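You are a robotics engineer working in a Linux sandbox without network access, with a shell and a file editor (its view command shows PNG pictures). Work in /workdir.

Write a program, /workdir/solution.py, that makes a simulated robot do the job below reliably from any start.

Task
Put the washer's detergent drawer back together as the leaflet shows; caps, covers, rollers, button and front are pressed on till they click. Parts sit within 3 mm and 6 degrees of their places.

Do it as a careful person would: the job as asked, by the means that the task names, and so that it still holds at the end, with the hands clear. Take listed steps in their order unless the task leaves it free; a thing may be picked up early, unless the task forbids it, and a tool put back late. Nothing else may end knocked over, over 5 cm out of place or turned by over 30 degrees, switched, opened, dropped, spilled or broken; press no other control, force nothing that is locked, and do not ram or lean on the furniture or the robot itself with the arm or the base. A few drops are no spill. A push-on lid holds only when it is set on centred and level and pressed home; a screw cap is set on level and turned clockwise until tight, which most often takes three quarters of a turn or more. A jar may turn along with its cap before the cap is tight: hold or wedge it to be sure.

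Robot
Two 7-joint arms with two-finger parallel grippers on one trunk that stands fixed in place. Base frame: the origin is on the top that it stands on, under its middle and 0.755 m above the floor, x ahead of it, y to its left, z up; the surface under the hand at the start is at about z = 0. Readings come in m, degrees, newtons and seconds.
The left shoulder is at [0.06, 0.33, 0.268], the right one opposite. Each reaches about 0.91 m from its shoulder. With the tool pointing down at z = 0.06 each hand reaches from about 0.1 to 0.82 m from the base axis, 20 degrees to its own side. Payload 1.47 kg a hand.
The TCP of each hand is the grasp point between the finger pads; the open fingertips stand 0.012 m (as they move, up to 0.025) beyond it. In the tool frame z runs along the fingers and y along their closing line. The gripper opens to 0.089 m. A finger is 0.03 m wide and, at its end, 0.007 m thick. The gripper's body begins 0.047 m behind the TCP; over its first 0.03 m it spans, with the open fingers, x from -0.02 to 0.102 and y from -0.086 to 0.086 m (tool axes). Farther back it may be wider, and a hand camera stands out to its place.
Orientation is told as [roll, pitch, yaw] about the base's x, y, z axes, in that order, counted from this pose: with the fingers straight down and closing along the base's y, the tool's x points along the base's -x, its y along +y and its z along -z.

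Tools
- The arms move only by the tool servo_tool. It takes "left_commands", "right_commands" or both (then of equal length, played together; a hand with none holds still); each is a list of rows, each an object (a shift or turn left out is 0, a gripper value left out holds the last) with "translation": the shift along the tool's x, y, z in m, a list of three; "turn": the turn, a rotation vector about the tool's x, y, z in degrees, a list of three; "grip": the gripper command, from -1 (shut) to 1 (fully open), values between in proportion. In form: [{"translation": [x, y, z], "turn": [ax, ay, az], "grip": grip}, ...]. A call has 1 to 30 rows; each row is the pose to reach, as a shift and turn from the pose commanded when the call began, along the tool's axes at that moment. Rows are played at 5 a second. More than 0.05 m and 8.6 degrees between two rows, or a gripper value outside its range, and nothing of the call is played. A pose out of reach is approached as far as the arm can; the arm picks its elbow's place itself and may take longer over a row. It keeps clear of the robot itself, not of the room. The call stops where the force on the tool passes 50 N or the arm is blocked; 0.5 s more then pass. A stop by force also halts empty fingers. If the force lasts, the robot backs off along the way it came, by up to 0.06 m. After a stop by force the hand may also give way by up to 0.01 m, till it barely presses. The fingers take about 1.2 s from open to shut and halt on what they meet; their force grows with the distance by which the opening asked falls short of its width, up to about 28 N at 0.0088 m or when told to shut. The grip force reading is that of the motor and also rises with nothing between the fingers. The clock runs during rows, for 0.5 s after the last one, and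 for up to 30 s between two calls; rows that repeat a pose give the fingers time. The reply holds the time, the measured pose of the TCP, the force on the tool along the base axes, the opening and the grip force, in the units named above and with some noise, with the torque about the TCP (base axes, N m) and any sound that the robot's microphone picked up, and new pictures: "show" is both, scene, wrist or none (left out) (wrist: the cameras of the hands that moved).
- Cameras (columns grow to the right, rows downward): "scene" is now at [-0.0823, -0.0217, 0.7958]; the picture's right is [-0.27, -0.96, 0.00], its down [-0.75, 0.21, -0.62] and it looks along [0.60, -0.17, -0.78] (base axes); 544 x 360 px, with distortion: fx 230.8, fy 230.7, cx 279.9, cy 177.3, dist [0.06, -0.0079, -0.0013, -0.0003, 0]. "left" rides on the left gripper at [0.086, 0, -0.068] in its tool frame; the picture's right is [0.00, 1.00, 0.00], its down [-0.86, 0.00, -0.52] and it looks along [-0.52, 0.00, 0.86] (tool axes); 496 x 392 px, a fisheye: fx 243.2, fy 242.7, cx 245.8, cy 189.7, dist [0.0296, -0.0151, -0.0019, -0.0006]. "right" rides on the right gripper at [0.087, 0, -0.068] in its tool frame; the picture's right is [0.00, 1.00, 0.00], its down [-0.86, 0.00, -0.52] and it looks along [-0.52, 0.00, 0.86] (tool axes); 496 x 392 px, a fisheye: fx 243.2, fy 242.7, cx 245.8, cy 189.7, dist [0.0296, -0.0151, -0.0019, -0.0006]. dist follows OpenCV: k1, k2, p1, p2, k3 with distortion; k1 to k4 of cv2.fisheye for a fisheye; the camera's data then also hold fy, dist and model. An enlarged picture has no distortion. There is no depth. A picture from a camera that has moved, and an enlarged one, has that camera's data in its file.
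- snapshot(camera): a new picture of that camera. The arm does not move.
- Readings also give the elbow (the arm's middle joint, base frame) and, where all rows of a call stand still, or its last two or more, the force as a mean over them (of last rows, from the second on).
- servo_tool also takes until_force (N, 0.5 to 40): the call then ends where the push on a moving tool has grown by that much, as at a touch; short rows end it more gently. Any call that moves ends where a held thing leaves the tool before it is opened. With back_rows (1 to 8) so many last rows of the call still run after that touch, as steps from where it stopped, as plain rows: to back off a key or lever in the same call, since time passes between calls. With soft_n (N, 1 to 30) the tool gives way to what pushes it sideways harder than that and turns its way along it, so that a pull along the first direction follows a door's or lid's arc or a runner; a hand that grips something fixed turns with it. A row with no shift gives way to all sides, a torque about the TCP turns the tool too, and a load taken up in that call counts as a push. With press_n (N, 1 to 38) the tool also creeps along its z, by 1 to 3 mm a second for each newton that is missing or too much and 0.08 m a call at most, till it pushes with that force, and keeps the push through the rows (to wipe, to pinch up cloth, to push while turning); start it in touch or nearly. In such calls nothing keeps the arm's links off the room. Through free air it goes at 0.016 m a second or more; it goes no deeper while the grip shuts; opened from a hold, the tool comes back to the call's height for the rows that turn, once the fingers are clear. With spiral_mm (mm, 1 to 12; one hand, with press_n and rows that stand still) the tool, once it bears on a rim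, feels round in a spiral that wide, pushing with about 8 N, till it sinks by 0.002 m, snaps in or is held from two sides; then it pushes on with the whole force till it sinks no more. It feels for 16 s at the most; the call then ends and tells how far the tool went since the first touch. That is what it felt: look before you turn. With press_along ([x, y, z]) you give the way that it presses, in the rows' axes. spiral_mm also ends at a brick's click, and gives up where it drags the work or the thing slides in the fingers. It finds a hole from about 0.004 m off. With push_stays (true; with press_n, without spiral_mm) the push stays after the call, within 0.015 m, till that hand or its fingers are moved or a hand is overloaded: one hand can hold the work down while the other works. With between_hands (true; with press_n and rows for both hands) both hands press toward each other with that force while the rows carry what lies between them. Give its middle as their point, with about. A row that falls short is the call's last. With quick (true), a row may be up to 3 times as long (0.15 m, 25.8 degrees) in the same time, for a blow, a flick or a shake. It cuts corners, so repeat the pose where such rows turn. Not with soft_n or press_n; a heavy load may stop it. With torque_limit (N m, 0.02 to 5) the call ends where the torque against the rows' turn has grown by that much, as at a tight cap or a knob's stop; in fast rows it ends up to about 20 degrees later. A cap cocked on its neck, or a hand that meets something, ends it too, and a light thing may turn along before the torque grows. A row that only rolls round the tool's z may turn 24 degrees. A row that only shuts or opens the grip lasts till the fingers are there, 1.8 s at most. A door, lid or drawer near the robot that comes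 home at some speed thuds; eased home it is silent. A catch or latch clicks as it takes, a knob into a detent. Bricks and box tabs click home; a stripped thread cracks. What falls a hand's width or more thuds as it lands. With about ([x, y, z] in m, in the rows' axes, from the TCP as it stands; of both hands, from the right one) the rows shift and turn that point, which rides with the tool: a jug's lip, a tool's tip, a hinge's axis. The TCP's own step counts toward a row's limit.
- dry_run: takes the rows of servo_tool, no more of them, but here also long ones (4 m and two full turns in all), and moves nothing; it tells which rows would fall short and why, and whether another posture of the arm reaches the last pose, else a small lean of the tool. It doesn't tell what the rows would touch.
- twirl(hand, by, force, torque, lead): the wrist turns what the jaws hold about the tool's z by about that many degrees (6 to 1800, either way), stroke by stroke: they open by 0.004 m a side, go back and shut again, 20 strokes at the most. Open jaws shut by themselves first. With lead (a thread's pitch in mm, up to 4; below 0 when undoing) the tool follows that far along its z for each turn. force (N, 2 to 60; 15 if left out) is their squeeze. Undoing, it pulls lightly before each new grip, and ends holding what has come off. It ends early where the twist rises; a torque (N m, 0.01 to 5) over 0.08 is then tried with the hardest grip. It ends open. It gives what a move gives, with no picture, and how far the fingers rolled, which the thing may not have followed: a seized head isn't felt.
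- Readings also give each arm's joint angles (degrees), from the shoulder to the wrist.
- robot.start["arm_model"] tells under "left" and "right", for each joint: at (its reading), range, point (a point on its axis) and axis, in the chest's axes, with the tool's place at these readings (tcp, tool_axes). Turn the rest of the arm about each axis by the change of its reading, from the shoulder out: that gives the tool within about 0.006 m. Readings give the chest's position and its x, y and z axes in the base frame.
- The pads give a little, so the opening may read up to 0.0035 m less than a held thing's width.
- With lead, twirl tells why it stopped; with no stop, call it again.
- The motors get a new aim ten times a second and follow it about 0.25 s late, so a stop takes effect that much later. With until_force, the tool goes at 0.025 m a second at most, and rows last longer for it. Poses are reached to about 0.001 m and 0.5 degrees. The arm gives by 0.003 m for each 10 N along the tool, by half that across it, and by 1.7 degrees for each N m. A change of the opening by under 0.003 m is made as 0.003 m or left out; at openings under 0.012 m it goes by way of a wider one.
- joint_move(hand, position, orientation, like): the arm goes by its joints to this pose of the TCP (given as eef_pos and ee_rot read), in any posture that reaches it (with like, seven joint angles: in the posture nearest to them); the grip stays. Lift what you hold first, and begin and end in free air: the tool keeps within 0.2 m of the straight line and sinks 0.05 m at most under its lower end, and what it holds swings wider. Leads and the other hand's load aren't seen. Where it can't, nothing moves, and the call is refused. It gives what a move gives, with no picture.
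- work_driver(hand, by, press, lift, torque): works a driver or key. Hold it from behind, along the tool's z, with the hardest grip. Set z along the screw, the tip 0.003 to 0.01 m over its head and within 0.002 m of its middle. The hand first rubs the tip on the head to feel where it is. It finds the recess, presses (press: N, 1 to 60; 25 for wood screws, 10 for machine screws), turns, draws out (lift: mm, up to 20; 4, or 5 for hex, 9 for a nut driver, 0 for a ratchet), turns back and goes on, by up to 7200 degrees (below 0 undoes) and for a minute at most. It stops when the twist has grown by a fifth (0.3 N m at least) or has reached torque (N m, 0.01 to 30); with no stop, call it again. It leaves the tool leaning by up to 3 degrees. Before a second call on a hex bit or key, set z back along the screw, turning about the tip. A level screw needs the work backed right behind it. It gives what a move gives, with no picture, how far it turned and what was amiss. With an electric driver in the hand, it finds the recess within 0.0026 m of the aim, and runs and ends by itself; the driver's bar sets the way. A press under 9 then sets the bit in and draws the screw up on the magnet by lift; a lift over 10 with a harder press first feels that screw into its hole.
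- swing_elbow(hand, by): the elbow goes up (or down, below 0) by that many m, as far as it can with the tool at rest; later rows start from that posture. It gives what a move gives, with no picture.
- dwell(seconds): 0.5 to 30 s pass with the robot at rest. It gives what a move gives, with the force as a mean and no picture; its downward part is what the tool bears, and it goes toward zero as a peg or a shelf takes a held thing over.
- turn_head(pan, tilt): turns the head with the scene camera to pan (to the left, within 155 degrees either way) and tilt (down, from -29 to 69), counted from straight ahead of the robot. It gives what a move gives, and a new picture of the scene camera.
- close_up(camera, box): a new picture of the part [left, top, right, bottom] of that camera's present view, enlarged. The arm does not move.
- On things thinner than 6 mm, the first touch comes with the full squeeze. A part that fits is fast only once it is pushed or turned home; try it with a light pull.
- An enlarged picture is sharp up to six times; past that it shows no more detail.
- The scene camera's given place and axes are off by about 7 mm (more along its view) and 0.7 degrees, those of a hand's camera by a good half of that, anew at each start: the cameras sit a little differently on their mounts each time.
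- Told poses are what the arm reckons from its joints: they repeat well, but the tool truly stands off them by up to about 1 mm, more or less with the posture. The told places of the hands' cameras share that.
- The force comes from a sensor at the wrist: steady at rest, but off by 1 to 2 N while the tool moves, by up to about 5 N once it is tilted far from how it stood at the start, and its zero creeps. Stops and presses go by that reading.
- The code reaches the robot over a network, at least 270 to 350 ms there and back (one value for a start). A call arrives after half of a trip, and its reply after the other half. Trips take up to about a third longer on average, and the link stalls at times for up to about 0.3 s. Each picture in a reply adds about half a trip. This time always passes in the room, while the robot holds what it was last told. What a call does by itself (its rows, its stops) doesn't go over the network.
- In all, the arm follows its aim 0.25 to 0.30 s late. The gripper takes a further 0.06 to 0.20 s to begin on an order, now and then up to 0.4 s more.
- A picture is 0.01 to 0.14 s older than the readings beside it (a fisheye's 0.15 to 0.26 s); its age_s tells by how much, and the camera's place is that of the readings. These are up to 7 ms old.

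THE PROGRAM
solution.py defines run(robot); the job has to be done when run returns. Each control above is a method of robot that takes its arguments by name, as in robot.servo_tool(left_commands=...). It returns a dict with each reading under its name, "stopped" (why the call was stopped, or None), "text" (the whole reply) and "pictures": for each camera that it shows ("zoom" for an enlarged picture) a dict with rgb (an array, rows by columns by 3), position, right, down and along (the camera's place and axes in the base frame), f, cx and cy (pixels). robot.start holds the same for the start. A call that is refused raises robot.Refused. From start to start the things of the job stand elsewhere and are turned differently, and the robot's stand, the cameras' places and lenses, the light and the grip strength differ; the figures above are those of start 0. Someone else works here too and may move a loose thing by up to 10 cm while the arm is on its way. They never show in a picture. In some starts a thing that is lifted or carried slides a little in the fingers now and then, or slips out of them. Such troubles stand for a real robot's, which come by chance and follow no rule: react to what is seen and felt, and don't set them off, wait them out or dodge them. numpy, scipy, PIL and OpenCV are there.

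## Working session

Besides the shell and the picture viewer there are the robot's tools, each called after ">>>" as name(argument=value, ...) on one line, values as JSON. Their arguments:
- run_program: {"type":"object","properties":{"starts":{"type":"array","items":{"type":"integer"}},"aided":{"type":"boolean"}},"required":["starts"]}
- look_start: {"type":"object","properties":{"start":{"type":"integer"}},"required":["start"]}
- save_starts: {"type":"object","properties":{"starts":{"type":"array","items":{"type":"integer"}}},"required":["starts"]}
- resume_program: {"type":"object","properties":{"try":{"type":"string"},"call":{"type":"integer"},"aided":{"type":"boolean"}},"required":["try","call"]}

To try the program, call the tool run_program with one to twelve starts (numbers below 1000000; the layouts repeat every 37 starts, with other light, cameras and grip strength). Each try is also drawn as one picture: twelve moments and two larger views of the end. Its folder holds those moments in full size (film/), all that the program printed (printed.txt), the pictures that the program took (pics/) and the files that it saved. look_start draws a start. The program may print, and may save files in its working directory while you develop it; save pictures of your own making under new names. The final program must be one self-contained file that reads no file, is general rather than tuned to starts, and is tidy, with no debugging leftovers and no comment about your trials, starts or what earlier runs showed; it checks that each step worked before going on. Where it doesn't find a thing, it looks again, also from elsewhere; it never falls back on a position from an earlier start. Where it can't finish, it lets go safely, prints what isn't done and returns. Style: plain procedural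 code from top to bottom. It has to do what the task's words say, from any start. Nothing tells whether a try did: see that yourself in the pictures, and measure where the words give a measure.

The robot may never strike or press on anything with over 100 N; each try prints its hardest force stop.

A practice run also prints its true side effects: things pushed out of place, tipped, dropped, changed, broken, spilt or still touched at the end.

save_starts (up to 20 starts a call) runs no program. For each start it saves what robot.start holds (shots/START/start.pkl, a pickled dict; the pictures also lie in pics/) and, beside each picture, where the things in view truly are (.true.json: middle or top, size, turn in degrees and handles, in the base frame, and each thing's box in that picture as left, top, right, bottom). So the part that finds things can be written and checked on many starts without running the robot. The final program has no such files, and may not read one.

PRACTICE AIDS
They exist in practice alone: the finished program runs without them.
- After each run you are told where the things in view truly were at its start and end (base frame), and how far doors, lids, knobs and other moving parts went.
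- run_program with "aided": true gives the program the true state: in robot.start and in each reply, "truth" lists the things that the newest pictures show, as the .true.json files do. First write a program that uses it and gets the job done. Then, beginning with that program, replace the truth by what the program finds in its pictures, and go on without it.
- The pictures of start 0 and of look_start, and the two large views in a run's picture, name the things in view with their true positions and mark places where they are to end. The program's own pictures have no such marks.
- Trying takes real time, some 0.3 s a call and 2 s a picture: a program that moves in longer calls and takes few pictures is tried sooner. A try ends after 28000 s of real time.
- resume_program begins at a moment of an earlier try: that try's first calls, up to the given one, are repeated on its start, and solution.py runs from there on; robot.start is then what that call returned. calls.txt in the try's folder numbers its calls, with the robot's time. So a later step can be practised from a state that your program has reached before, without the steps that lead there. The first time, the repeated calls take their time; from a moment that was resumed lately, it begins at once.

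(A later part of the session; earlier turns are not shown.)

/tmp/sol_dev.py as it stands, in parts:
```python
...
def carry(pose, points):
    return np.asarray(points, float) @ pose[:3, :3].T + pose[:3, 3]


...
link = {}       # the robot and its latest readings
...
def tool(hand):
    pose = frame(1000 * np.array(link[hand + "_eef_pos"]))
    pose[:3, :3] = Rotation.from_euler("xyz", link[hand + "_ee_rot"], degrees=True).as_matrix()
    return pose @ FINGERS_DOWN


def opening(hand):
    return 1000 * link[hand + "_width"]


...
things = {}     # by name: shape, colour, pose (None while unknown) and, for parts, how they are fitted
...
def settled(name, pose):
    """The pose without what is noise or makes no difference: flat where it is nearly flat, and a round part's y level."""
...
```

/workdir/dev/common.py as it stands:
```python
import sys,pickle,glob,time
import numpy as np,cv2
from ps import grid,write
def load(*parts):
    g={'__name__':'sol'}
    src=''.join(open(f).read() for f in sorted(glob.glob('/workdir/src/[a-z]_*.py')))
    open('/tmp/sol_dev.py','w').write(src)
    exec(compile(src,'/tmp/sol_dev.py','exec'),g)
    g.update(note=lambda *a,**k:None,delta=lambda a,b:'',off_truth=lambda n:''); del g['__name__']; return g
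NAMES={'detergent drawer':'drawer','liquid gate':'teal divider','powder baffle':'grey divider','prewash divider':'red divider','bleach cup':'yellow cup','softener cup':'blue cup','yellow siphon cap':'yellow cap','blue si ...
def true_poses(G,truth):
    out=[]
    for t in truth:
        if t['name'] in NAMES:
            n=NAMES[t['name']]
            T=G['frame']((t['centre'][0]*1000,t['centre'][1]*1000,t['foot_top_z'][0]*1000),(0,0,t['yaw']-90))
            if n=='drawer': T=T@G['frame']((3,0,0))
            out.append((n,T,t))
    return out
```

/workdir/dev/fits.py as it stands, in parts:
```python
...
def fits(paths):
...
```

>>> run_program(starts=[9,12,4,13,19,25], aided=true)

```text
start 9: the program ran to its end; ended at 200 s after 97 calls; force stops 0; side effects: none; picture: runs/030_start9/film.png
truly, at the start (base frame, m): detergent drawer middle [0.513, -0.169, 0.024], turned 78.0 degrees; liquid gate middle [0.515, -0.538, 0.035], turned 85.0 degrees; powder baffle middle [0.521, -0.458, 0.035], turned 85.0 degrees; prewash divider middle [0.527, -0.383, 0.035], turned 85.0 degrees; bleach cup middle [0.475, 0.06, 0.031], turned 90.0 degrees; softener cup middle [0.475, 0.133, 0.031], turned 90.0 degrees; yellow siphon cap middle [0.493, 0.207, 0.036], turned 90.0 degrees; yellow cup cover middle [0.578, 0.064, 0.018], turned 90.0 degrees; guide roller middle [0.586, -0.47, 0.012], turned 85.0 degrees; blue siphon cap middle [0.437, 0.207, 0.036], turned 90.0 degrees; blue cup cover middle [0.578, 0.137, 0.018], turned 90.0 degrees; guide roller middle [0.591, -0.407, 0.012], turned 85.0 degrees; release button middle [0.57, 0.215, 0.019], turned 90.0 degrees; drawer front panel middle [0.453, -0.458, 0.04], turned 85.0 degrees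; detergent drawer leaflet middle [0.257, -0.143, 0.133], turned 89.0 degrees; green drying tray middle [0.51, 0.145, 0.006], turned 90.0 degrees
truly, at the end (base frame, m): detergent drawer middle [0.514, -0.17, 0.024], turned 78.0 degrees; liquid gate middle [0.537, -0.174, 0.034], turned 79.0 degrees; powder baffle middle [0.449, -0.156, 0.034], turned 79.0 degrees; prewash divider middle [0.452, -0.21, 0.034], turned 79.0 degrees; bleach cup middle [0.475, 0.06, 0.031], turned 90.0 degrees; softener cup middle [0.475, 0.133, 0.031], turned 90.0 degrees; yellow siphon cap middle [0.493, 0.207, 0.036], turned 90.0 degrees; yellow cup cover middle [0.578, 0.064, 0.018], turned 90.0 degrees; guide roller middle [0.585, -0.47, 0.012], turned 85.0 degrees; blue siphon cap middle [0.437, 0.207, 0.036], turned 90.0 degrees; blue cup cover middle [0.578, 0.137, 0.018], turned 90.0 degrees; guide roller middle [0.59, -0.406, 0.012], turned 85.0 degrees; release button middle [0.57, 0.215, 0.019], turned 90.0 degrees; drawer front panel middle [0.452, -0.458, 0.04], turned 85.0 degrees; detergent drawer leaflet middle [0.257, -0.143, 0.133], turned 89.0 degrees; green drying tray middle [0.52, -0.463, 0.009], turned 85.0 degrees
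Stopped: end of test
Not fitted: blue cup, yellow cup, blue cap, yellow cap, blue cover, yellow cover, button, left roller, right roller, front

start 12: the program ran to its end; ended at 1380 s after 452 calls; force stops 0; side effects: none; picture: runs/030_start12/film.png
truly, at the start (base frame, m): detergent drawer middle [0.504, -0.15, 0.024], turned 95.0 degrees; liquid gate middle [0.521, -0.52, 0.035], turned 89.0 degrees; powder baffle middle [0.522, -0.44, 0.035], turned 89.0 degrees; prewash divider middle [0.523, -0.365, 0.035], turned 89.0 degrees; bleach cup middle [0.475, 0.06, 0.031], turned 90.0 degrees; softener cup middle [0.475, 0.133, 0.031], turned 90.0 degrees; yellow siphon cap middle [0.493, 0.207, 0.036], turned 90.0 degrees; yellow cup cover middle [0.578, 0.064, 0.018], turned 90.0 degrees; guide roller middle [0.587, -0.448, 0.012], turned 89.0 degrees; blue siphon cap middle [0.437, 0.207, 0.036], turned 90.0 degrees; blue cup cover middle [0.578, 0.137, 0.018], turned 90.0 degrees; guide roller middle [0.588, -0.384, 0.012], turned 89.0 degrees; release button middle [0.57, 0.215, 0.019], turned 90.0 degrees; drawer front panel middle [0.454, -0.444, 0.04], turned 89.0 degrees; detergent drawer leaflet middle [0.26, -0.15, 0.133], turned 90.0 degrees; green drying tray middle [0.51, 0.145, 0.006], turned 90.0 degrees
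truly, at the end (base frame, m): detergent drawer middle [0.505, -0.15, 0.024], turned 95.0 degrees; liquid gate middle [0.528, -0.148, 0.034], turned 95.0 degrees; powder baffle middle [0.501, -0.451, 0.014], turned 93.0 degrees; prewash divider middle [0.457, -0.207, 0.034], turned 95.0 degrees; bleach cup middle [0.475, 0.06, 0.031], turned 90.0 degrees; softener cup middle [0.475, 0.133, 0.031], turned 90.0 degrees; yellow siphon cap middle [0.493, 0.207, 0.036], turned 90.0 degrees; yellow cup cover middle [0.578, 0.064, 0.018], turned 90.0 degrees; guide roller middle [0.587, -0.448, 0.012], turned 89.0 degrees; blue siphon cap middle [0.437, 0.207, 0.036], turned 90.0 degrees; blue cup cover middle [0.578, 0.137, 0.018], turned 90.0 degrees; guide roller middle [0.586, -0.388, 0.012], turned 90.0 degrees; release button middle [0.57, 0.215, 0.019], turned 90.0 degrees; drawer front panel middle [0.454, -0.444, 0.04], turned 89.0 degrees; detergent drawer leaflet middle [0.26, -0.15, 0.133], turned 90.0 degrees; green drying tray middle [0.522, -0.445, 0.009], turned 89.0 degrees
red divider: chaos drop
red divider: the fingers haven't got it properly
red divider: the fingers haven't got it properly
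red divider: the fingers haven't got it properly
red divider: the fingers haven't got it properly
red divider: the fingers haven't got it properly
red divider: the fingers haven't got it properly
red divider: the fingers haven't got it properly
grey divider: chaos drop
grey divider: there is no way to take it as it lies
grey divider: there is no way to take it as it lies
grey divider: there is no way to take it as it lies
grey divider: there is no way to take it as it lies
grey divider: there is no way to take it as it lies
grey divider: there is no way to take it as it lies
grey divider: there is no way to take it as it lies
grey divider: there is no way to take it as it lies
grey divider: there is no way to take it as it lies
grey divider: there is no way to take it as it lies
grey divider: there is no way to take it as it lies
FAILED grey divider
teal divider: chaos drop
Stopped: end of test
Not fitted: grey divider, blue cup, yellow cup, blue cap, yellow cap, blue cover, yellow cover, button, left roller, right roller, front

start 4: the program ran to its end; ended at 977 s after 290 calls; force stops 0; side effects: none; picture: runs/030_start4/film.png
truly, at the start (base frame, m): detergent drawer middle [0.509, -0.227, 0.024], turned 95.0 degrees; liquid gate middle [0.52, -0.635, 0.035], turned 86.0 degrees; powder baffle middle [0.525, -0.555, 0.035], turned 86.0 degrees; prewash divider middle [0.53, -0.48, 0.035], turned 86.0 degrees; bleach cup middle [0.475, -0.04, 0.031], turned 90.0 degrees; softener cup middle [0.475, 0.033, 0.031], turned 90.0 degrees; yellow siphon cap middle [0.493, 0.107, 0.036], turned 90.0 degrees; yellow cup cover middle [0.578, -0.036, 0.018], turned 90.0 degrees; guide roller middle [0.59, -0.567, 0.012], turned 86.0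 degrees; blue siphon cap middle [0.437, 0.107, 0.036], turned 90.0 degrees; blue cup cover middle [0.578, 0.037, 0.018], turned 90.0 degrees; guide roller middle [0.594, -0.503, 0.012], turned 86.0 degrees; release button middle [0.57, 0.115, 0.019], turned 90.0 degrees; drawer front panel middle [0.457, -0.556, 0.04], turned 86.0 degrees; green drying tray middle [0.51, 0.045, 0.006], turned 90.0 degrees; detergent drawer leaflet middle [0.26, -0.25, 0.133], turned 90.0 degrees
truly, at the end (base frame, m): detergent drawer middle [0.511, -0.227, 0.024], turned 95.0 degrees; liquid gate middle [0.534, -0.225, 0.034], turned -85.0 degrees; powder baffle middle [0.444, -0.233, 0.034], turned 95.0 degrees; prewash divider middle [0.464, -0.284, 0.034], turned 94.0 degrees; bleach cup middle [0.475, -0.04, 0.031], turned 90.0 degrees; softener cup middle [0.475, 0.033, 0.031], turned 90.0 degrees; yellow siphon cap middle [0.493, 0.107, 0.036], turned 90.0 degrees; yellow cup cover middle [0.578, -0.036, 0.018], turned 90.0 degrees; guide roller middle [0.591, -0.567, 0.012], turned 86.0 degrees; blue siphon cap middle [0.437, 0.107, 0.036], turned 90.0 degrees; blue cup cover middle [0.578, 0.037, 0.018], turned 90.0 degrees; guide roller middle [0.595, -0.503, 0.012], turned 86.0 degrees; release button middle [0.57, 0.115, 0.019], turned 90.0 degrees; drawer front panel middle [0.458, -0.556, 0.04], turned 86.0 degrees; detergent drawer leaflet middle [0.26, -0.25, 0.133], turned 90.0 degrees; green drying tray middle [0.526, -0.56, 0.009], turned 86.0 degrees
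red divider: chaos drop
grey divider: chaos drop
grey divider: it isn't seen in its place
grey divider: there is no way to take it as it lies
teal divider: chaos drop
Stopped: end of test
Not fitted: blue cup, yellow cup, blue cap, yellow cap, blue cover, yellow cover, button, left roller, right roller, front

start 13: the program ran to its end; ended at 512 s after 193 calls; force stops 0; side effects: none; picture: runs/030_start13/film.png
truly, at the start (base frame, m): detergent drawer middle [0.513, -0.163, 0.024], turned 99.0 degrees; liquid gate middle [0.515, -0.521, 0.035], turned 88.0 degrees; powder baffle middle [0.517, -0.441, 0.035], turned 88.0 degrees; prewash divider middle [0.519, -0.366, 0.035], turned 88.0 degrees; bleach cup middle [0.475, 0.06, 0.031], turned 90.0 degrees; softener cup middle [0.475, 0.133, 0.031], turned 90.0 degrees; yellow siphon cap middle [0.493, 0.207, 0.036], turned 90.0 degrees; yellow cup cover middle [0.578, 0.064, 0.018], turned 90.0 degrees; guide roller middle [0.582, -0.45, 0.012], turned 88.0 degrees; blue siphon cap middle [0.437, 0.207, 0.036], turned 90.0 degrees; blue cup cover middle [0.578, 0.137, 0.018], turned 90.0 degrees; guide roller middle [0.584, -0.386, 0.012], turned 88.0 degrees; release button middle [0.57, 0.215, 0.019], turned 90.0 degrees; drawer front panel middle [0.449, -0.444, 0.04], turned 88.0 degrees; detergent drawer leaflet middle [0.26, -0.15, 0.133], turned 90.0 degrees; green drying tray middle [0.51, 0.145, 0.006], turned 90.0 degrees
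truly, at the end (base frame, m): detergent drawer middle [0.513, -0.163, 0.024], turned 99.0 degrees; liquid gate middle [0.536, -0.159, 0.034], turned 99.0 degrees; powder baffle middle [0.446, -0.174, 0.034], turned -81.0 degrees; prewash divider middle [0.47, -0.223, 0.034], turned -81.0 degrees; bleach cup middle [0.475, 0.06, 0.031], turned 90.0 degrees; softener cup middle [0.475, 0.133, 0.031], turned 90.0 degrees; yellow siphon cap middle [0.493, 0.207, 0.036], turned 90.0 degrees; yellow cup cover middle [0.578, 0.064, 0.018], turned 90.0 degrees; guide roller middle [0.582, -0.45, 0.012], turned 88.0 degrees; blue siphon cap middle [0.437, 0.207, 0.036], turned 90.0 degrees; blue cup cover middle [0.578, 0.137, 0.018], turned 90.0 degrees; guide roller middle [0.584, -0.386, 0.012], turned 88.0 degrees; release button middle [0.57, 0.215, 0.019], turned 90.0 degrees; drawer front panel middle [0.449, -0.444, 0.04], turned 88.0 degrees; detergent drawer leaflet middle [0.26, -0.15, 0.133], turned 90.0 degrees; green drying tray middle [0.517, -0.446, 0.009], turned 88.0 degrees
red divider: chaos drop
grey divider: chaos drop
teal divider: chaos drop
Stopped: end of test
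Not fitted: blue cup, yellow cup, blue cap, yellow cap, blue cover, yellow cover, button, left roller, right roller, front

start 19: the program ran to its end; ended at 583 s after 200 calls; force stops 0; side effects: none; picture: runs/030_start19/film.png
truly, at the start (base frame, m): detergent drawer middle [0.521, -0.227, 0.024], turned 90.0 degrees; liquid gate middle [0.497, -0.629, 0.035], turned 86.0 degrees; powder baffle middle [0.503, -0.55, 0.035], turned 86.0 degrees; prewash divider middle [0.509, -0.475, 0.035], turned 86.0 degrees; bleach cup middle [0.475, -0.04, 0.031], turned 90.0 degrees; softener cup middle [0.475, 0.033, 0.031], turned 90.0 degrees; yellow siphon cap middle [0.493, 0.107, 0.036], turned 90.0 degrees; yellow cup cover middle [0.578, -0.036, 0.018], turned 90.0 degrees; guide roller middle [0.568, -0.561, 0.012], turned 86.0 degrees; blue siphon cap middle [0.437, 0.107, 0.036], turned 90.0 degrees; blue cup cover middle [0.578, 0.037, 0.018], turned 90.0 degrees; guide roller middle [0.572, -0.498, 0.012], turned 86.0 degrees; release button middle [0.57, 0.115, 0.019], turned 90.0 degrees; drawer front panel middle [0.435, -0.549, 0.04], turned 86.0 degrees; green drying tray middle [0.51, 0.045, 0.006], turned 90.0 degrees; green drying tray middle [0.503, -0.555, 0.009], turned 86.0 degrees
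truly, at the end (base frame, m): detergent drawer middle [0.522, -0.227, 0.024], turned 90.0 degrees; liquid gate middle [0.545, -0.227, 0.034], turned 90.0 degrees; powder baffle middle [0.455, -0.227, 0.034], turned -90.0 degrees; prewash divider middle [0.47, -0.279, 0.034], turned 90.0 degrees; bleach cup middle [0.475, -0.04, 0.031], turned 90.0 degrees; softener cup middle [0.475, 0.033, 0.031], turned 90.0 degrees; yellow siphon cap middle [0.493, 0.107, 0.036], turned 90.0 degrees; yellow cup cover middle [0.578, -0.036, 0.018], turned 90.0 degrees; guide roller middle [0.567, -0.562, 0.012], turned 86.0 degrees; blue siphon cap middle [0.437, 0.107, 0.036], turned 90.0 degrees; blue cup cover middle [0.578, 0.037, 0.018], turned 90.0 degrees; guide roller middle [0.572, -0.498, 0.012], turned 86.0 degrees; release button middle [0.57, 0.115, 0.019], turned 90.0 degrees; drawer front panel middle [0.434, -0.549, 0.04], turned 86.0 degrees; detergent drawer leaflet middle [0.259, -0.242, 0.133], turned 89.0 degrees; green drying tray middle [0.51, 0.045, 0.006], turned 90.0 degrees
red divider: chaos drop
grey divider: chaos drop
teal divider: chaos drop
Stopped: end of test
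Not fitted: blue cup, yellow cup, blue cap, yellow cap, blue cover, yellow cover, button, left roller, right roller, front

start 25: the program ran to its end; ended at 447 s after 185 calls; force stops 0; side effects: none; picture: runs/030_start25/film.png
truly, at the start (base frame, m): detergent drawer middle [0.529, -0.201, 0.024], turned 87.0 degrees; liquid gate middle [0.508, -0.582, 0.035], turned 96.0 degrees; powder baffle middle [0.5, -0.503, 0.035], turned 96.0 degrees; prewash divider middle [0.491, -0.428, 0.035], turned 96.0 degrees; bleach cup middle [0.481, 0.04, 0.031], turned 89.0 degrees; softener cup middle [0.481, 0.113, 0.031], turned 89.0 degrees; yellow siphon cap middle [0.5, 0.187, 0.036], turned 89.0 degrees; yellow cup cover middle [0.584, 0.043, 0.018], turned 89.0 degrees; guide roller middle [0.565, -0.503, 0.012], turned 96.0 degrees; blue siphon cap middle [0.444, 0.187, 0.036], turned 89.0 degrees; blue cup cover middle [0.584, 0.116, 0.018], turned 89.0 degrees; guide roller middle [0.558, -0.439, 0.012], turned 96.0 degrees; release button middle [0.577, 0.194, 0.019], turned 89.0 degrees; drawer front panel middle [0.432, -0.515, 0.04], turned 96.0 degrees; detergent drawer leaflet middle [0.26, -0.2, 0.133], turned 90.0 degrees; green drying tray middle [0.517, 0.124, 0.006], turned 89.0 degrees
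truly, at the end (base frame, m): detergent drawer middle [0.53, -0.199, 0.024], turned 87.0 degrees; liquid gate middle [0.553, -0.201, 0.034], turned 87.0 degrees; powder baffle middle [0.463, -0.196, 0.034], turned -93.0 degrees; prewash divider middle [0.476, -0.249, 0.034], turned 86.0 degrees; bleach cup middle [0.481, 0.04, 0.031], turned 89.0 degrees; softener cup middle [0.481, 0.113, 0.031], turned 89.0 degrees; yellow siphon cap middle [0.5, 0.187, 0.036], turned 89.0 degrees; yellow cup cover middle [0.584, 0.043, 0.018], turned 89.0 degrees; guide roller middle [0.563, -0.503, 0.012], turned 96.0 degrees; blue siphon cap middle [0.444, 0.187, 0.036], turned 89.0 degrees; blue cup cover middle [0.584, 0.116, 0.018], turned 89.0 degrees; guide roller middle [0.556, -0.439, 0.012], turned 96.0 degrees; release button middle [0.577, 0.194, 0.019], turned 89.0 degrees; drawer front panel middle [0.431, -0.515, 0.04], turned 96.0 degrees; detergent drawer leaflet middle [0.26, -0.2, 0.133], turned 90.0 degrees; green drying tray middle [0.498, -0.508, 0.009], turned 96.0 degrees
grey divider: chaos drop
teal divider: chaos drop
Stopped: end of test
Not fitted: blue cup, yellow cup, blue cap, yellow cap, blue cover, yellow cover, button, left roller, right roller, front
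```

```bash
cd /workdir/runs; sed -n '/CHAOS/,$p' 030_start12/log.txt | grep -v ' drawer 0\| head ' | cut -c1-210 | head -90
```

```text
37 108 CHAOS red divider 4 [ 523. -366.  136.]
38 110 MISHAP red divider chaos drop [ 523. -366.  136.]
49 131 grey divider recognised 0.73 [0.73]
49 131 left roller recognised 0.27 [0.27, 0.26, 0.26, 0.26, 0.26]
49 131 red divider recognised 0.76 [0.76, 0.76, 0.76, 0.76, 0.76]
49 131 red divider inspected [ 523. -366.   20.] 0.76 off [0.3, -1.8, 0.0] yaw 89.0 tilt 90 <d6>
49 131 red divider plan False 91
53 171 red divider seen 0.88 [-0.4 0.9 0.1 0.1 -0.8 0.1] off [0.3, -1.8, 0.0] yaw 89.0 tilt 90 [ 585. -349.   41.  -33.   -2.    0.  207.] 25.6 <d7>
56 178 red divider down False False [0.0 -0.1 0.0 0.3 0.0 -0.2]
57 180 red divider gripped 20.8 [-0.3  1.  -0.1]
59 183 MISHAP red divider the fingers haven't got it properly [ 584. -338.   58.]
70 204 grey divider recognised 0.78 [0.78]
70 204 left roller recognised 0.41 [0.41, 0.35, 0.27, 0.26, 0.26]
70 204 right roller recognised 0.79 [0.79]
70 204 red divider recognised 0.79 [0.79, 0.79, 0.79, 0.78, 0.78]
70 204 red divider inspected [ 580. -368.   20.] 0.79 off [-0.2, -1.1, -0.4] yaw 88.8 tilt 90 <d8>
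70 204 red divider plan False 85
74 243 red divider seen 0.92 [-0.2 0.5 -0.2 0.1 -1.3 -0.1] off [-0.2, -1.1, -0.4] yaw 88.8 tilt 90 [ 598. -346.   39.  -26.  -13.    0.  205.] 25.6 <d9>
77 251 red divider down False False [-0.2 0.2 0.3 -0.0 -0.0 0.1]
78 253 red divider gripped 20.8 [-0.2  0.4 -0.5]
80 256 MISHAP red divider the fingers haven't got it properly [ 593. -337.   56.]
91 277 grey divider recognised 0.77 [0.77]
91 277 left roller recognised 0.5 [0.5, 0.5, 0.5, 0.47, 0.47]
91 277 right roller recognised 0.78 [0.78]
91 277 red divider recognised 0.76 [0.76, 0.76, 0.76, 0.76, 0.76]
91 277 red divider inspected [ 579. -367.   20.] 0.76 off [-0.1, -1.5, -0.6] yaw 87.9 tilt 90 <d10>
91 277 red divider plan False 64
95 317 red divider seen 0.9 [0.0 0.6 0.1 -0.0 -1.5 -0.5] off [-0.1, -1.5, -0.6] yaw 87.9 tilt 90 [ 596. -349.   41.  -31.    7.    0.  191.] 25.6 <d11>
98 324 red divider down False False [-0.3 0.3 0.4 0.2 -0.0 -0.0]
99 326 red divider gripped 20.4 [ 0.1  0.7 -0.2]
101 329 MISHAP red divider the fingers haven't got it properly [ 598. -339.   58.]
112 350 grey divider recognised 0.78 [0.78]
112 350 left roller recognised 0.5 [0.5]
112 350 right roller recognised 0.74 [0.74]
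112 350 red divider recognised 0.77 [0.77, 0.77, 0.77, 0.77, 0.77]
112 350 red divider inspected [ 580. -368.   20.] 0.77 off [-0.1, -1.5, 0.3] yaw 89.8 tilt 90 <d12>
112 350 red divider plan False 71
116 376 red divider seen 0.89 [0.1 0.2 -0.2 -0.1 -0.6 -0.1] off [-0.1, -1.5, 0.3] yaw 89.8 tilt 90 [ 610. -350.   38.  -28.   -5.    0.  190.] 25.6 <d13>
119 383 red divider down False False [0.1 0.3 0.3 0.1 -0.0 -0.1]
120 385 red divider gripped 20.8 [-0.1  0.3 -0.2]
122 389 MISHAP red divider the fingers haven't got it properly [ 608. -341.   56.]
133 410 grey divider recognised 0.74 [0.74]
133 410 left roller recognised 0.5 [0.5]
133 410 right roller recognised 0.78 [0.78]
133 410 red divider recognised 0.79 [0.79, 0.79, 0.79, 0.79, 0.79]
133 410 red divider inspected [ 580. -367.   20.] 0.79 off [-0.1, -1.7, 0.1] yaw 88.6 tilt 90 <d14>
133 410 red divider plan False 76
137 436 red divider seen 0.88 [0.2 0.6 -0.4 0.0 -1.2 -0.3] off [-0.1, -1.7, 0.1] yaw 88.6 tilt 90 [ 595. -354.   41.  -25.   17.    0.  170.] 25.6 <d15>
140 443 red divider down False False [-0.4 0.1 0.1 0.0 -0.1 0.1]
141 STOP stopped in row 2 (right hand): the held thing left the tool; the commanded pose is now the measured one
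141 444 red divider gripped 18.1 [-0.1  0.3 -0.2]
143 448 MISHAP red divider the fingers haven't got it properly [ 601. -344.   59.]
154 469 grey divider recognised 0.75 [0.75]
154 469 left roller recognised 0.51 [0.51]
154 469 right roller recognised 0.79 [0.79]
154 469 red divider recognised 0.73 [0.73, 0.73, 0.73, 0.73, 0.73]
154 469 red divider inspected [ 581. -365.   20.] 0.73 off [-0.2, -2.0, 0.3] yaw 89.1 tilt 90 <d16>
154 469 red divider plan False 76
158 495 red divider seen 0.8 [-0.4 -0.5 -0.7 -0.2 0.9 -0.2] off [-0.2, -2.0, 0.3] yaw 89.1 tilt 90 [ 609. -360.   38.  -28.    6.    0.  166.] 25.6 <d17>
161 502 red divider down False False [-0.6 0.1 -0.1 0.1 -0.0 0.3]
162 504 red divider gripped 20.8 [0.8 1.1 2.1]
164 508 MISHAP red divider the fingers haven't got it properly [ 612. -350.   57.]
175 529 grey divider recognised 0.72 [0.72]
175 529 left roller recognised 0.5 [0.5, 0.47, 0.47, 0.44, 0.43]
175 529 right roller recognised 0.75 [0.75]
175 529 red divider recognised 0.76 [0.76, 0.76, 0.75, 0.75, 0.75]
175 529 red divider inspected [ 581. -365.   20.] 0.76 off [0.0, -2.1, 0.0] yaw 90.0 tilt 90 <d18>
175 529 red divider plan False 77
179 568 red divider seen 0.81 [-0.2 0.2 -0.2 0.1 -0.9 -0.4] off [0.0, -2.1, 0.0] yaw 90.0 tilt 90 [ 610. -360.   39.  -27.    5.    0.  167.] 25.6 <d19>
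182 575 red divider down False False [-0.1 0.6 0.5 0.2 -0.2 -0.1]
183 577 red divider gripped 20.8 [0.4 0.4 1.8]
185 580 MISHAP red divider the fingers haven't got it properly [ 611. -351.   56.]
196 602 grey divider recognised 0.72 [0.72]
196 602 left roller recognised 0.53 [0.53, 0.52, 0.51, 0.51, 0.49]
196 602 right roller recognised 0.74 [0.74]
196 602 red divider recognised 0.76 [0.76, 0.75, 0.74, 0.74, 0.74]
196 602 red divider inspected [ 582. -366.   20.] 0.76 off [-0.2, -2.0, -0.4] yaw -62.2 tilt 81 <d20>
196 602 red divider plan False 96
200 640 red divider seen 0.82 [-0.4 0.4 0.4 0.1 -0.9 -0.6] off [-0.2, -2.0, -0.4] yaw -62.2 tilt 81 [ 606. -366.   40.   -6.   28.    0.  158.] 25.6 <d21>
203 647 red divider down False False [0.4 0.5 -0.4 -0.1 -0.0 0.1]
204 649 red divider gripped 26.0 [-0.4 -0.3  0. ]
207 660 red divider set down [0.1 0.2 0.2 0.1 0.0 -0.2] [ 558. -208.   68.  -28.   -2.    0.   95.] 29
220 685 red divider recognised 0.87 [0.87, 0.78, 0.78, 0.78, 0.78]
220 685 red divider inspected [ 559. -214.   20.] 0.87 off [-0.1, -1.6, 0.0] yaw 0.1 tilt 25 <d22>
220 685 red divider plan True 139
224 710 red divider seen 0.59 [0.3 0.2 0.0 0.1 0.1 -0.2] off [-0.1, -1.6, 0.0] yaw 0.1 tilt 25 [ 560. -233.   69.   24.    2.   -0.  185.] 3.0 <d23>
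227 718 red divider down False False [-0.2 -0.2 0.2 -0.2 0.0 0.0]
228 720 red divider gripped 2.7 [-0.3  0.3  0.2]
235 730 red divider in hand [0.81, 0.8] [-0.6 -0.0 -0.3 -0.0 -0.6 -0.1] <d24>
237 736 red divider enter [0. 0. 0.] [0.6 -0.1 -4.2 0.0 -0.1 0.1] [-0.6  0.  -0.1]
```

```bash
cd /workdir/runs; grep -n 'grey' 030_start12/log.txt | sed -n '10,20p' | cut -c1-200; echo; sed -n '/CHAOS/,$p' 030_start4/log.txt | grep -v ' drawer 0\| head \|recognised' | cut -c1-200 | head -70; grep -h 'SWUNG\|drag' 030*/log.txt | cut -c1-250
```

```text
134:243 745 grey divider plan True 0
135:247 751 grey divider seen 0.93 [0.1 0.0 -0.0 -0.1 -0.1 -0.4] off [-0.3, -1.6, 0.0] yaw 0.5 tilt 0 [ 522. -441.   71.   -0.   -0.    0.  269.] 3 <d26>
136:250 759 grey divider down False False [0.6 0.2 -0.3 0.1 -0.2 -0.1]
137:251 761 grey divider gripped 2.7 [-0.4 -0.2  0. ]
138:252 763 CHAOS grey divider 5 [ 522. -441.  146.]
139:253 765 MISHAP grey divider chaos drop [ 522. -441.  146.]
145:264 786 grey divider recognised 0.68 [0.68, 0.68, 0.68, 0.68, 0.68]
146:264 786 grey divider inspected [ 522. -441.   20.] 0.68 off [-0.2, -1.1, 0.1] yaw -0.5 tilt 106 <d27>
147:264 786 grey divider plan False 1
148:264 786 MISHAP grey divider there is no way to take it as it lies [ 518. -455.  176.]
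153:275 839 grey divider recognised 0.75 [0.75, 0.71, 0.71, 0.71, 0.71]

38 110 CHAOS red divider 4 [ 531. -481.  135.]
39 112 MISHAP red divider chaos drop [ 531. -481.  135.]
50 133 red divider inspected [ 531. -481.   20.] 0.61 off [1.2, -0.7, 0.0] yaw -0.3 tilt 0 <d6>
50 133 red divider plan True 0
54 167 red divider seen 0.85 [0.6 -0.3 -0.6 0.3 -0.3 -0.5] off [1.2, -0.7, 0.0] yaw -0.3 tilt 0 [ 532. -480.   70.   -0.    0.    0.   85.] 3 <d7>
57 174 red divider down False False [0.4 0.1 -0.5 -0.0 -0.1 -0.2]
58 176 red divider gripped 2.8 [-1.4  0.1  0.6]
65 184 red divider in hand [0.5, 0.49] [1.1 -0.4 -1.1 0.0 -1.4 -0.1] <d8>
67 190 red divider enter [0. 0. 0.] [0.4 -0.0 -4.7 0.0 -0.0 -0.2] [0.5 0.2 0.7]
68 193 red divider in 0 [0.2 -0.9 -1.7 -0.1 -0.0 0.1] [ 0.3 -0.1  1.3]
73 198 red divider after 0.73 [0.3 0.2 0.0 -0.5 0.1 179.4] off [1.2, 0.3, -0.5] yaw 0.5 tilt 0 <d9>
73 198 grey divider plan True 0
77 204 grey divider seen 0.85 [0.2 -0.6 0.8 -0.1 -0.3 -0.8] off [0.4, -0.4, 0.0] yaw -0.0 tilt 0 [ 526. -556.   72.   -0.   -0.    0.   85.] 3 <d10>
80 211 grey divider down False False [-0.3 -0.3 -0.2 0.0 -0.3 0.2]
81 213 grey divider gripped 2.8 [-1.   0.   0.7]
83 219 CHAOS grey divider 9 [ 456. -280.  154.]
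84 221 MISHAP grey divider chaos drop [ 456. -280.  154.]
95 241 grey divider inspected [ 457. -280.   20.] 0.41 off [13.0, 152.8, 32.0] yaw -77.7 tilt 90 <d11>
98 272 grey divider after 0.28 [0.7 0.1 -0.3 0.2 1.1 2.1] off [13.0, 153.5, 31.5] yaw -77.9 tilt 90 <d12>
98 272 MISHAP grey divider it isn't seen in its place [ 424. -299.  185.]
109 293 grey divider inspected [ 446. -233.   20.] 0.37 ? <d13>
113 331 grey divider swept [ 446. -233.   20.] [(0.87, [437.0, -358.0, 1.0]), (0.87, [437.0, -358.0, 1.0]), (0.86, [437.0, -358.0, 1.0]), (0.86, [437.0, -358.0, 1.0])]
120 366 grey divider inspected [ 434. -388.   20.] 0.81 off [1.6, -0.7, -0.5] yaw 86.7 tilt 90 <d14>
120 366 grey divider plan False 41
124 389 grey divider seen 0.78 [-0.4 -0.2 0.5 0.4 -0.2 0.1] off [1.6, -0.7, -0.5] yaw 86.7 tilt 90 [ 434. -392.   23.   -0.   -0.    0.   85.] 54.3 <d15>
128 397 grey divider down True True [-0.1 -0.6 2.6 0.1 0.2 0.1]
129 399 grey divider gripped 54.4 [-0.3  0.   5.4]
132 409 grey divider set down [-0.0 -0.2 0.3 -0.0 -0.1 0.2] [ 565. -274.   54.  -61.   -5.    0.   95.] 29
145 434 grey divider inspected [ 566. -290.   20.] 0.39 ? <d16>
149 472 grey divider swept [ 566. -290.   20.] [(0.44, [772.0, -224.0, 25.0]), (0.27, [716.0, -368.0, 7.0]), (0.26, [558.0, -265.0, 2.0]), (0.19, [732.0, -245.0, 4.0])]
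157 518 grey divider inspected [ 770. -253.   20.] 0.18 ? <d17>
161 556 grey divider swept [ 530. -200.   20.] [(0.35, [748.0, -162.0, 20.0]), (0.31, [571.0, -210.0, 3.0]), (0.24, [395.0, -41.0, 4.0]), (0.24, [395.0, -41.0, 4.0])]
168 605 grey divider inspected [ 740. -144.   20.] 0.3 ? <d18>
175 651 grey divider inspected [ 569. -210.   20.] 0.58 off [13.7, 56.4, -15.1] yaw 80.5 tilt 48 <d19>
175 651 grey divider plan False 0
175 651 MISHAP grey divider there is no way to take it as it lies [ 572. -225.  142.]
186 701 grey divider inspected [ 581. -221.   20.] 0.6 off [1.5, 0.8, 0.9] yaw 4.4 tilt 48 <d20>
186 701 grey divider plan True 22
191 741 grey divider seen 0.73 [-1.5 -0.1 -0.2 -0.1 0.1 -2.1] off [1.5, 0.8, 0.9] yaw 4.4 tilt 48 [ 569. -285.   61.   15.    1.   -0.  276.] 25.6 <d21>
194 747 grey divider down False False [-0.2 0.0 -0.4 -0.1 0.0 0.0]
195 749 grey divider gripped 26.0 [-0.4 -0.4  0.4]
202 759 grey divider in hand [0.69, 0.68] [1.8 0.7 -0.4 0.3 -0.3 0.0] <d22>
204 765 grey divider enter [0. 0. 0.] [-0.0 0.4 -4.3 0.0 -0.2 -0.1] [-0.3 -0.5  0.2]
205 768 grey divider in 0 [0.5 0.5 -0.1 -0.0 -0.0 0.2] [-0.6 -0.3  3.3]
210 773 grey divider after 0.86 [-0.7 -0.6 -0.2 0.0 0.7 -0.5] off [0.4, -0.1, -0.4] yaw -0.5 tilt 0 <d23>
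210 773 teal divider plan True 0
214 781 teal divider seen 0.86 [1.0 -0.1 -0.5 -0.1 -0.1 -2.2] off [0.3, -0.2, 0.0] yaw 1.7 tilt 0 [ 521. -635.   70.   -0.   -0.    0.   86.] 3 <d24>
217 788 teal divider down False False [0.4 0.1 0.2 0.0 -0.1 0.0]
218 790 teal divider gripped 2.8 [-1.6 -0.5  0.3]
219 793 CHAOS teal divider 7 [ 522. -635.  154.]
220 795 MISHAP teal divider chaos drop [ 522. -635.  154.]
231 816 teal divider inspected [ 522. -634.   20.] 0.67 off [0.6, -0.5, 0.6] yaw 10.1 tilt 104 <d25>
231 816 teal divider plan False 40
236 857 teal divider seen 0.78 [0.8 -0.1 0.3 0.1 -0.8 -0.2] off [0.6, -0.5, 0.6] yaw 10.1 tilt 104 [ 559. -627.   33.    4.   24.   -0.  164.] 54.3 <d26>
240 865 teal divider down True True [0.8 0.1 1.8 0.1 -0.0 -0.1]
241 867 teal divider gripped 54.4 [1.5 0.4 3.2]
244 878 teal divider set down [-0.3 -0.3 -0.2 -0.2 0.0 -0.2] [ 565. -275.   52.  -51.   -4.    0.   95.] 29
257 903 teal divider inspected [ 566. -289.   20.] 0.62 off [1.7, -0.3, 0.1] yaw 0.2 tilt 48 <d27>
257 903 teal divider plan True 30
262 943 teal divider seen 0.83 [0.0 0.1 -0.3 0.1 -0.3 -0.1] off [1.7, -0.3, 0.1] yaw 0.2 tilt 48 [ 567. -285.   61.   15.    1.   -0.  275.] 25.6 <d28>
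265 950 teal divider down False False [0.1 0.1 -0.4 0.1 0.1 0.1]
266 952 teal divider gripped 26.0 [-0.1  0.3 -0.1]
273 961 teal divider in hand [0.69, 0.69] [1.8 0.5 -0.9 0.1 -0.8 0.1] <d29>
275 967 teal divider enter [0. 0. 0.] [0.2 0.2 -4.5 -0.1 0.0 0.0] [ 0.   0.  -0.2]
276 971 teal divider in 0 [0.1 0.1 -0.6 -0.0 -0.1 0.1] [-0.4  0.2  3.7]
281 976 teal divider after 0.91 [-0.0 -0.4 0.2 0.0 0.4 0.0] off [1.4, -0.4, -0.3] yaw -0.1 tilt 0 <d30>
152 508 SWUNG [  9. -64. -14.] [  7. -53. -10.] [-0.4 0.1 -0.1 0.0 -0.2 0.1] ight hand out of reach, approached as far as the arm can: row 1 chest position: [-0.0001, -0.0001, 0.2679] chest axes: [[1.0, 0.0, 0.0], [0.0, 1.0, 0.0], [0.0, 0.0, 1.0]] he
155 513 SWUNG [  5. -70. -25.] [  1. -13.  -0.] [-0.1 0.5 -0.5 0.0 0.1 0.2] ight hand out of reach, approached as far as the arm can: row 1 chest position: [-0.0001, -0.0001, 0.2679] chest axes: [[1.0, 0.0, 0.0], [0.0, 1.0, 0.0], [0.0, 0.0, 1.0]] hea
232 849 SWUNG [ 91. 106. -49.] [26. 33. -4.] [0.2 0.1 0.2 -0.1 -0.1 0.1] ight hand out of reach, approached as far as the arm can: row 1 chest position: [-0.0001, -0.0001, 0.2679] chest axes: [[1.0, 0.0, 0.0], [0.0, 1.0, 0.0], [0.0, 0.0, 1.0]] head p
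```

```bash
cd /workdir/runs/030_start12; python3 -c "
import cv2,numpy as np,re
L=open('log.txt').read()
g=re.findall(r'grey divider inspected.*<d(\d+)>',L)
ims=[cv2.resize(cv2.imread('d%03d.png'%int(i)),(496,496)) for i in (7,11,21,g[0])]
cv2.imwrite('/workdir/dev/a.png',np.vstack([np.hstack(ims[:2]),np.hstack(ims[2:])]))"; cat /workdir/dev/rp.py
```

```text
"""replay a run's calls with the current sources; stops at call N and hands over"""
from common import *
class Done(BaseException): pass
class Refused(Exception): pass
def zooms(run):
    start,calls=pickle.load(open(f'../runs/{run}/calls.pkl','rb'))[:2]
    return start,calls
def pic(calls,i):
    r=calls[i-1][2]; return np.asarray(list(r['pictures'].values())[0]['rgb'])
if __name__=='__main__':
    ims=[];lab=[]
    for a in sys.argv[2:]:
        d,*idx=a.split(':'); s,c=zooms(d)
        for i in idx:
            im=cv2.imread(f'../runs/{d}/d{int(i[1:]):03d}.png')[...,::-1] if i[0]=='d' else pic(c,int(i))
            ims.append(cv2.resize(im,(400,400),interpolation=cv2.INTER_AREA)); lab.append(f'{d[-4:]} {i}')
    write('a.png',grid(ims,int(sys.argv[1]),lab))
```

View /workdir/dev/a.png

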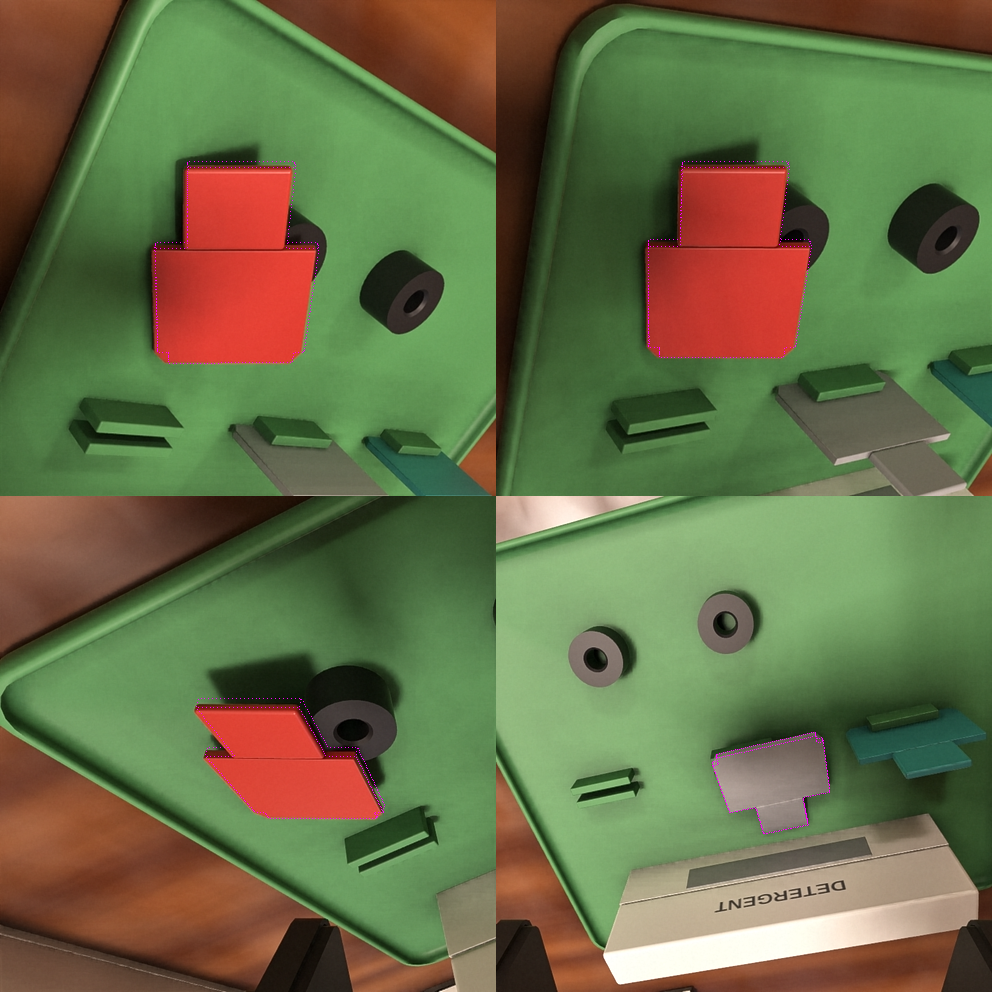

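```bash
cd /workdir/dev; cat > t_x.py <<'E'
from fits import *
np.set_printoptions(suppress=True,precision=2)
run,name=sys.argv[1:3]; want=[int(a) for a in sys.argv[3:]]
start,calls,_=pickle.load(open(f'../runs/{run}/calls.pkl','rb'))
for f in fits([f'/workdir/runs/{run}/calls.pkl']):
    if f['name']==name and f['call'] in want:
        p=f['pose']; sk=carry(p,things[name]['shape']['skin']); print(f['call'],'est',sk.min(0),sk.max(0),'normal',p[:3,0],'z',p[:3,2], 'prior', carry(f['poses'][name],things[name]['shape']['skin'])[:,2].min())
        for t in calls[f['call']-1][2]['truth']:
            if NAMES.get(t['name'])==name: print('   ',{k:v for k,v in t.items() if k not in('name','box')})
        for j in range(f['call'],f['call']+5):
            link.update(calls[j][2]); print('    tool in part',(inv(settled(name,p))@tool('right'))[:3,3],(inv(p)@tool('right'))[:3,2],opening('right'))
E
python3 t_x.py 030_start12 "red divider" 53 74 95 137 200; python3 rp.py 3 030_start12:51:53:44:46:49:d6
```

```text
53 est [ 545.6  -397.34    5.35] [ 611.66 -342.35   29.15] normal [ 0.25 -0.43 -0.87] z [0.86 0.51 0.  ] prior 5.0
    {'centre': [0.58, -0.367, 0.017], 'size': [0.042, 0.003, 0.06], 'yaw': 120.0, 'tilt': 90, 'foot_top_z': [0.005, 0.029]}
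    tool in part [-73.18 -11.19  51.08] [ 0.97 -0.01 -0.26] 38.0
    tool in part [-54.97   0.08  50.74] [ 0.97  0.   -0.25] 38.0
    tool in part [-27.87   0.12  43.71] [ 0.97  0.01 -0.25] 38.0
    tool in part [-27.87   0.12  43.71] [ 0.97  0.01 -0.25] 20.8
    tool in part [-27.91   0.2   43.76] [ 0.97  0.01 -0.25] 38.0
74 est [ 545.15 -395.8     5.37] [ 611.5  -344.06   28.69] normal [ 0.21 -0.44 -0.88] z [0.91 0.42 0.01] prior 5.000000000000002
    {'centre': [0.58, -0.367, 0.017], 'size': [0.042, 0.003, 0.06], 'yaw': 114.0, 'tilt': 90, 'foot_top_z': [0.005, 0.028]}
    tool in part [-71.19 -12.04  57.12] [ 1.    0.   -0.01] 38.0
    tool in part [-52.66   0.12  55.63] [1.   0.   0.01] 38.0
    tool in part [-24.65  -0.16  55.94] [ 1.   -0.    0.01] 38.0
    tool in part [-24.73  -0.21  55.94] [ 1.   -0.    0.01] 20.8
    tool in part [-24.73  -0.21  55.94] [ 1.   -0.    0.01] 38.0
95 est [ 546.54 -392.99    5.05] [ 611.8  -346.82   28.19] normal [ 0.13 -0.46 -0.88] z [0.97 0.26 0.01] prior 5.0
    {'centre': [0.58, -0.367, 0.017], 'size': [0.042, 0.003, 0.06], 'yaw': 105.0, 'tilt': 90, 'foot_top_z': [0.005, 0.028]}
    tool in part [-73.27 -11.46  58.22] [ 0.96  0.01 -0.27] 37.199999999999996
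    tool in part [-54.62  -0.57  57.05] [ 0.97  0.   -0.25] 37.199999999999996
    tool in part [-27.63  -0.34  50.  ] [ 0.97  0.   -0.25] 37.199999999999996
    tool in part [-27.78  -0.26  50.24] [ 0.97  0.   -0.25] 20.400000000000002
    tool in part [-27.78  -0.26  50.24] [ 0.97  0.   -0.25] 37.199999999999996
137 est [ 548.89 -385.05    4.79] [ 611.71 -342.85   27.47] normal [-0.04 -0.46 -0.89] z [ 0.99 -0.11  0.01] prior 5.000000000000002
    {'centre': [0.581, -0.364, 0.016], 'size': [0.042, 0.003, 0.06], 'yaw': 84.0, 'tilt': 90, 'foot_top_z': [0.005, 0.027]}
    tool in part [-72.96 -11.11  52.37] [ 0.96  0.   -0.27] 37.6
    tool in part [-54.56  -0.15  50.89] [ 0.97  0.   -0.25] 37.6
    tool in part [-27.7   -0.12  43.37] [ 0.97  0.   -0.25] 37.6
    tool in part [-27.88   0.02  43.45] [ 0.97  0.   -0.25] 18.1
    tool in part [-27.8    0.07  43.44] [ 0.97  0.   -0.25] 37.6
200 est [ 548.02 -387.45    5.19] [ 614.73 -338.59   25.83] normal [ 0.06 -0.31 -0.95] z [ 0.95 -0.28  0.15] prior 5.0
    {'centre': [0.582, -0.364, 0.016], 'size': [0.042, 0.003, 0.06], 'yaw': 71.0, 'tilt': 81, 'foot_top_z': [0.004, 0.028]}
    tool in part [-64.53  -7.03  75.06] [ 0.83  0.01 -0.56] 37.6
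    tool in part [-44.75  -0.39  71.14] [ 0.84 -0.   -0.54] 37.6
    tool in part [-21.4   -0.54  56.57] [ 0.84 -0.   -0.54] 37.6
    tool in part [-21.52  -0.47  56.56] [ 0.84 -0.   -0.54] 26.0
    tool in part [-100.32  -22.82   68.73] [ 0.84 -0.   -0.54] 26.0
```

```bash
cd /workdir/dev; python3 rp.py 3 030_start4:d11:140:142:145:d19:d20; grep -n 'recognised' ../runs/030_start4/log.txt | grep grey | cut -c1-150
```

```text
31:50 133 grey divider recognised 0.78 [0.78]
55:95 241 grey divider recognised 0.41 [0.41, 0.37, 0.36, 0.36, 0.35]
62:109 293 grey divider recognised 0.37 [0.37, 0.37, 0.37, 0.33, 0.33]
65:120 366 grey divider recognised 0.81 [0.81, 0.8, 0.8, 0.8, 0.8]
73:145 434 grey divider recognised 0.39 [0.39, 0.36, 0.33, 0.31, 0.31]
78:157 518 grey divider recognised 0.18 [0.18, 0.17, 0.16, 0.15, 0.14]
81:168 605 grey divider recognised 0.3 [0.3, 0.28, 0.27, 0.25, 0.23]
83:175 651 grey divider recognised 0.58 [0.58, 0.44, 0.38, 0.28, 0.27]
88:186 701 grey divider recognised 0.6 [0.6, 0.54, 0.52, 0.35, 0.34]
```

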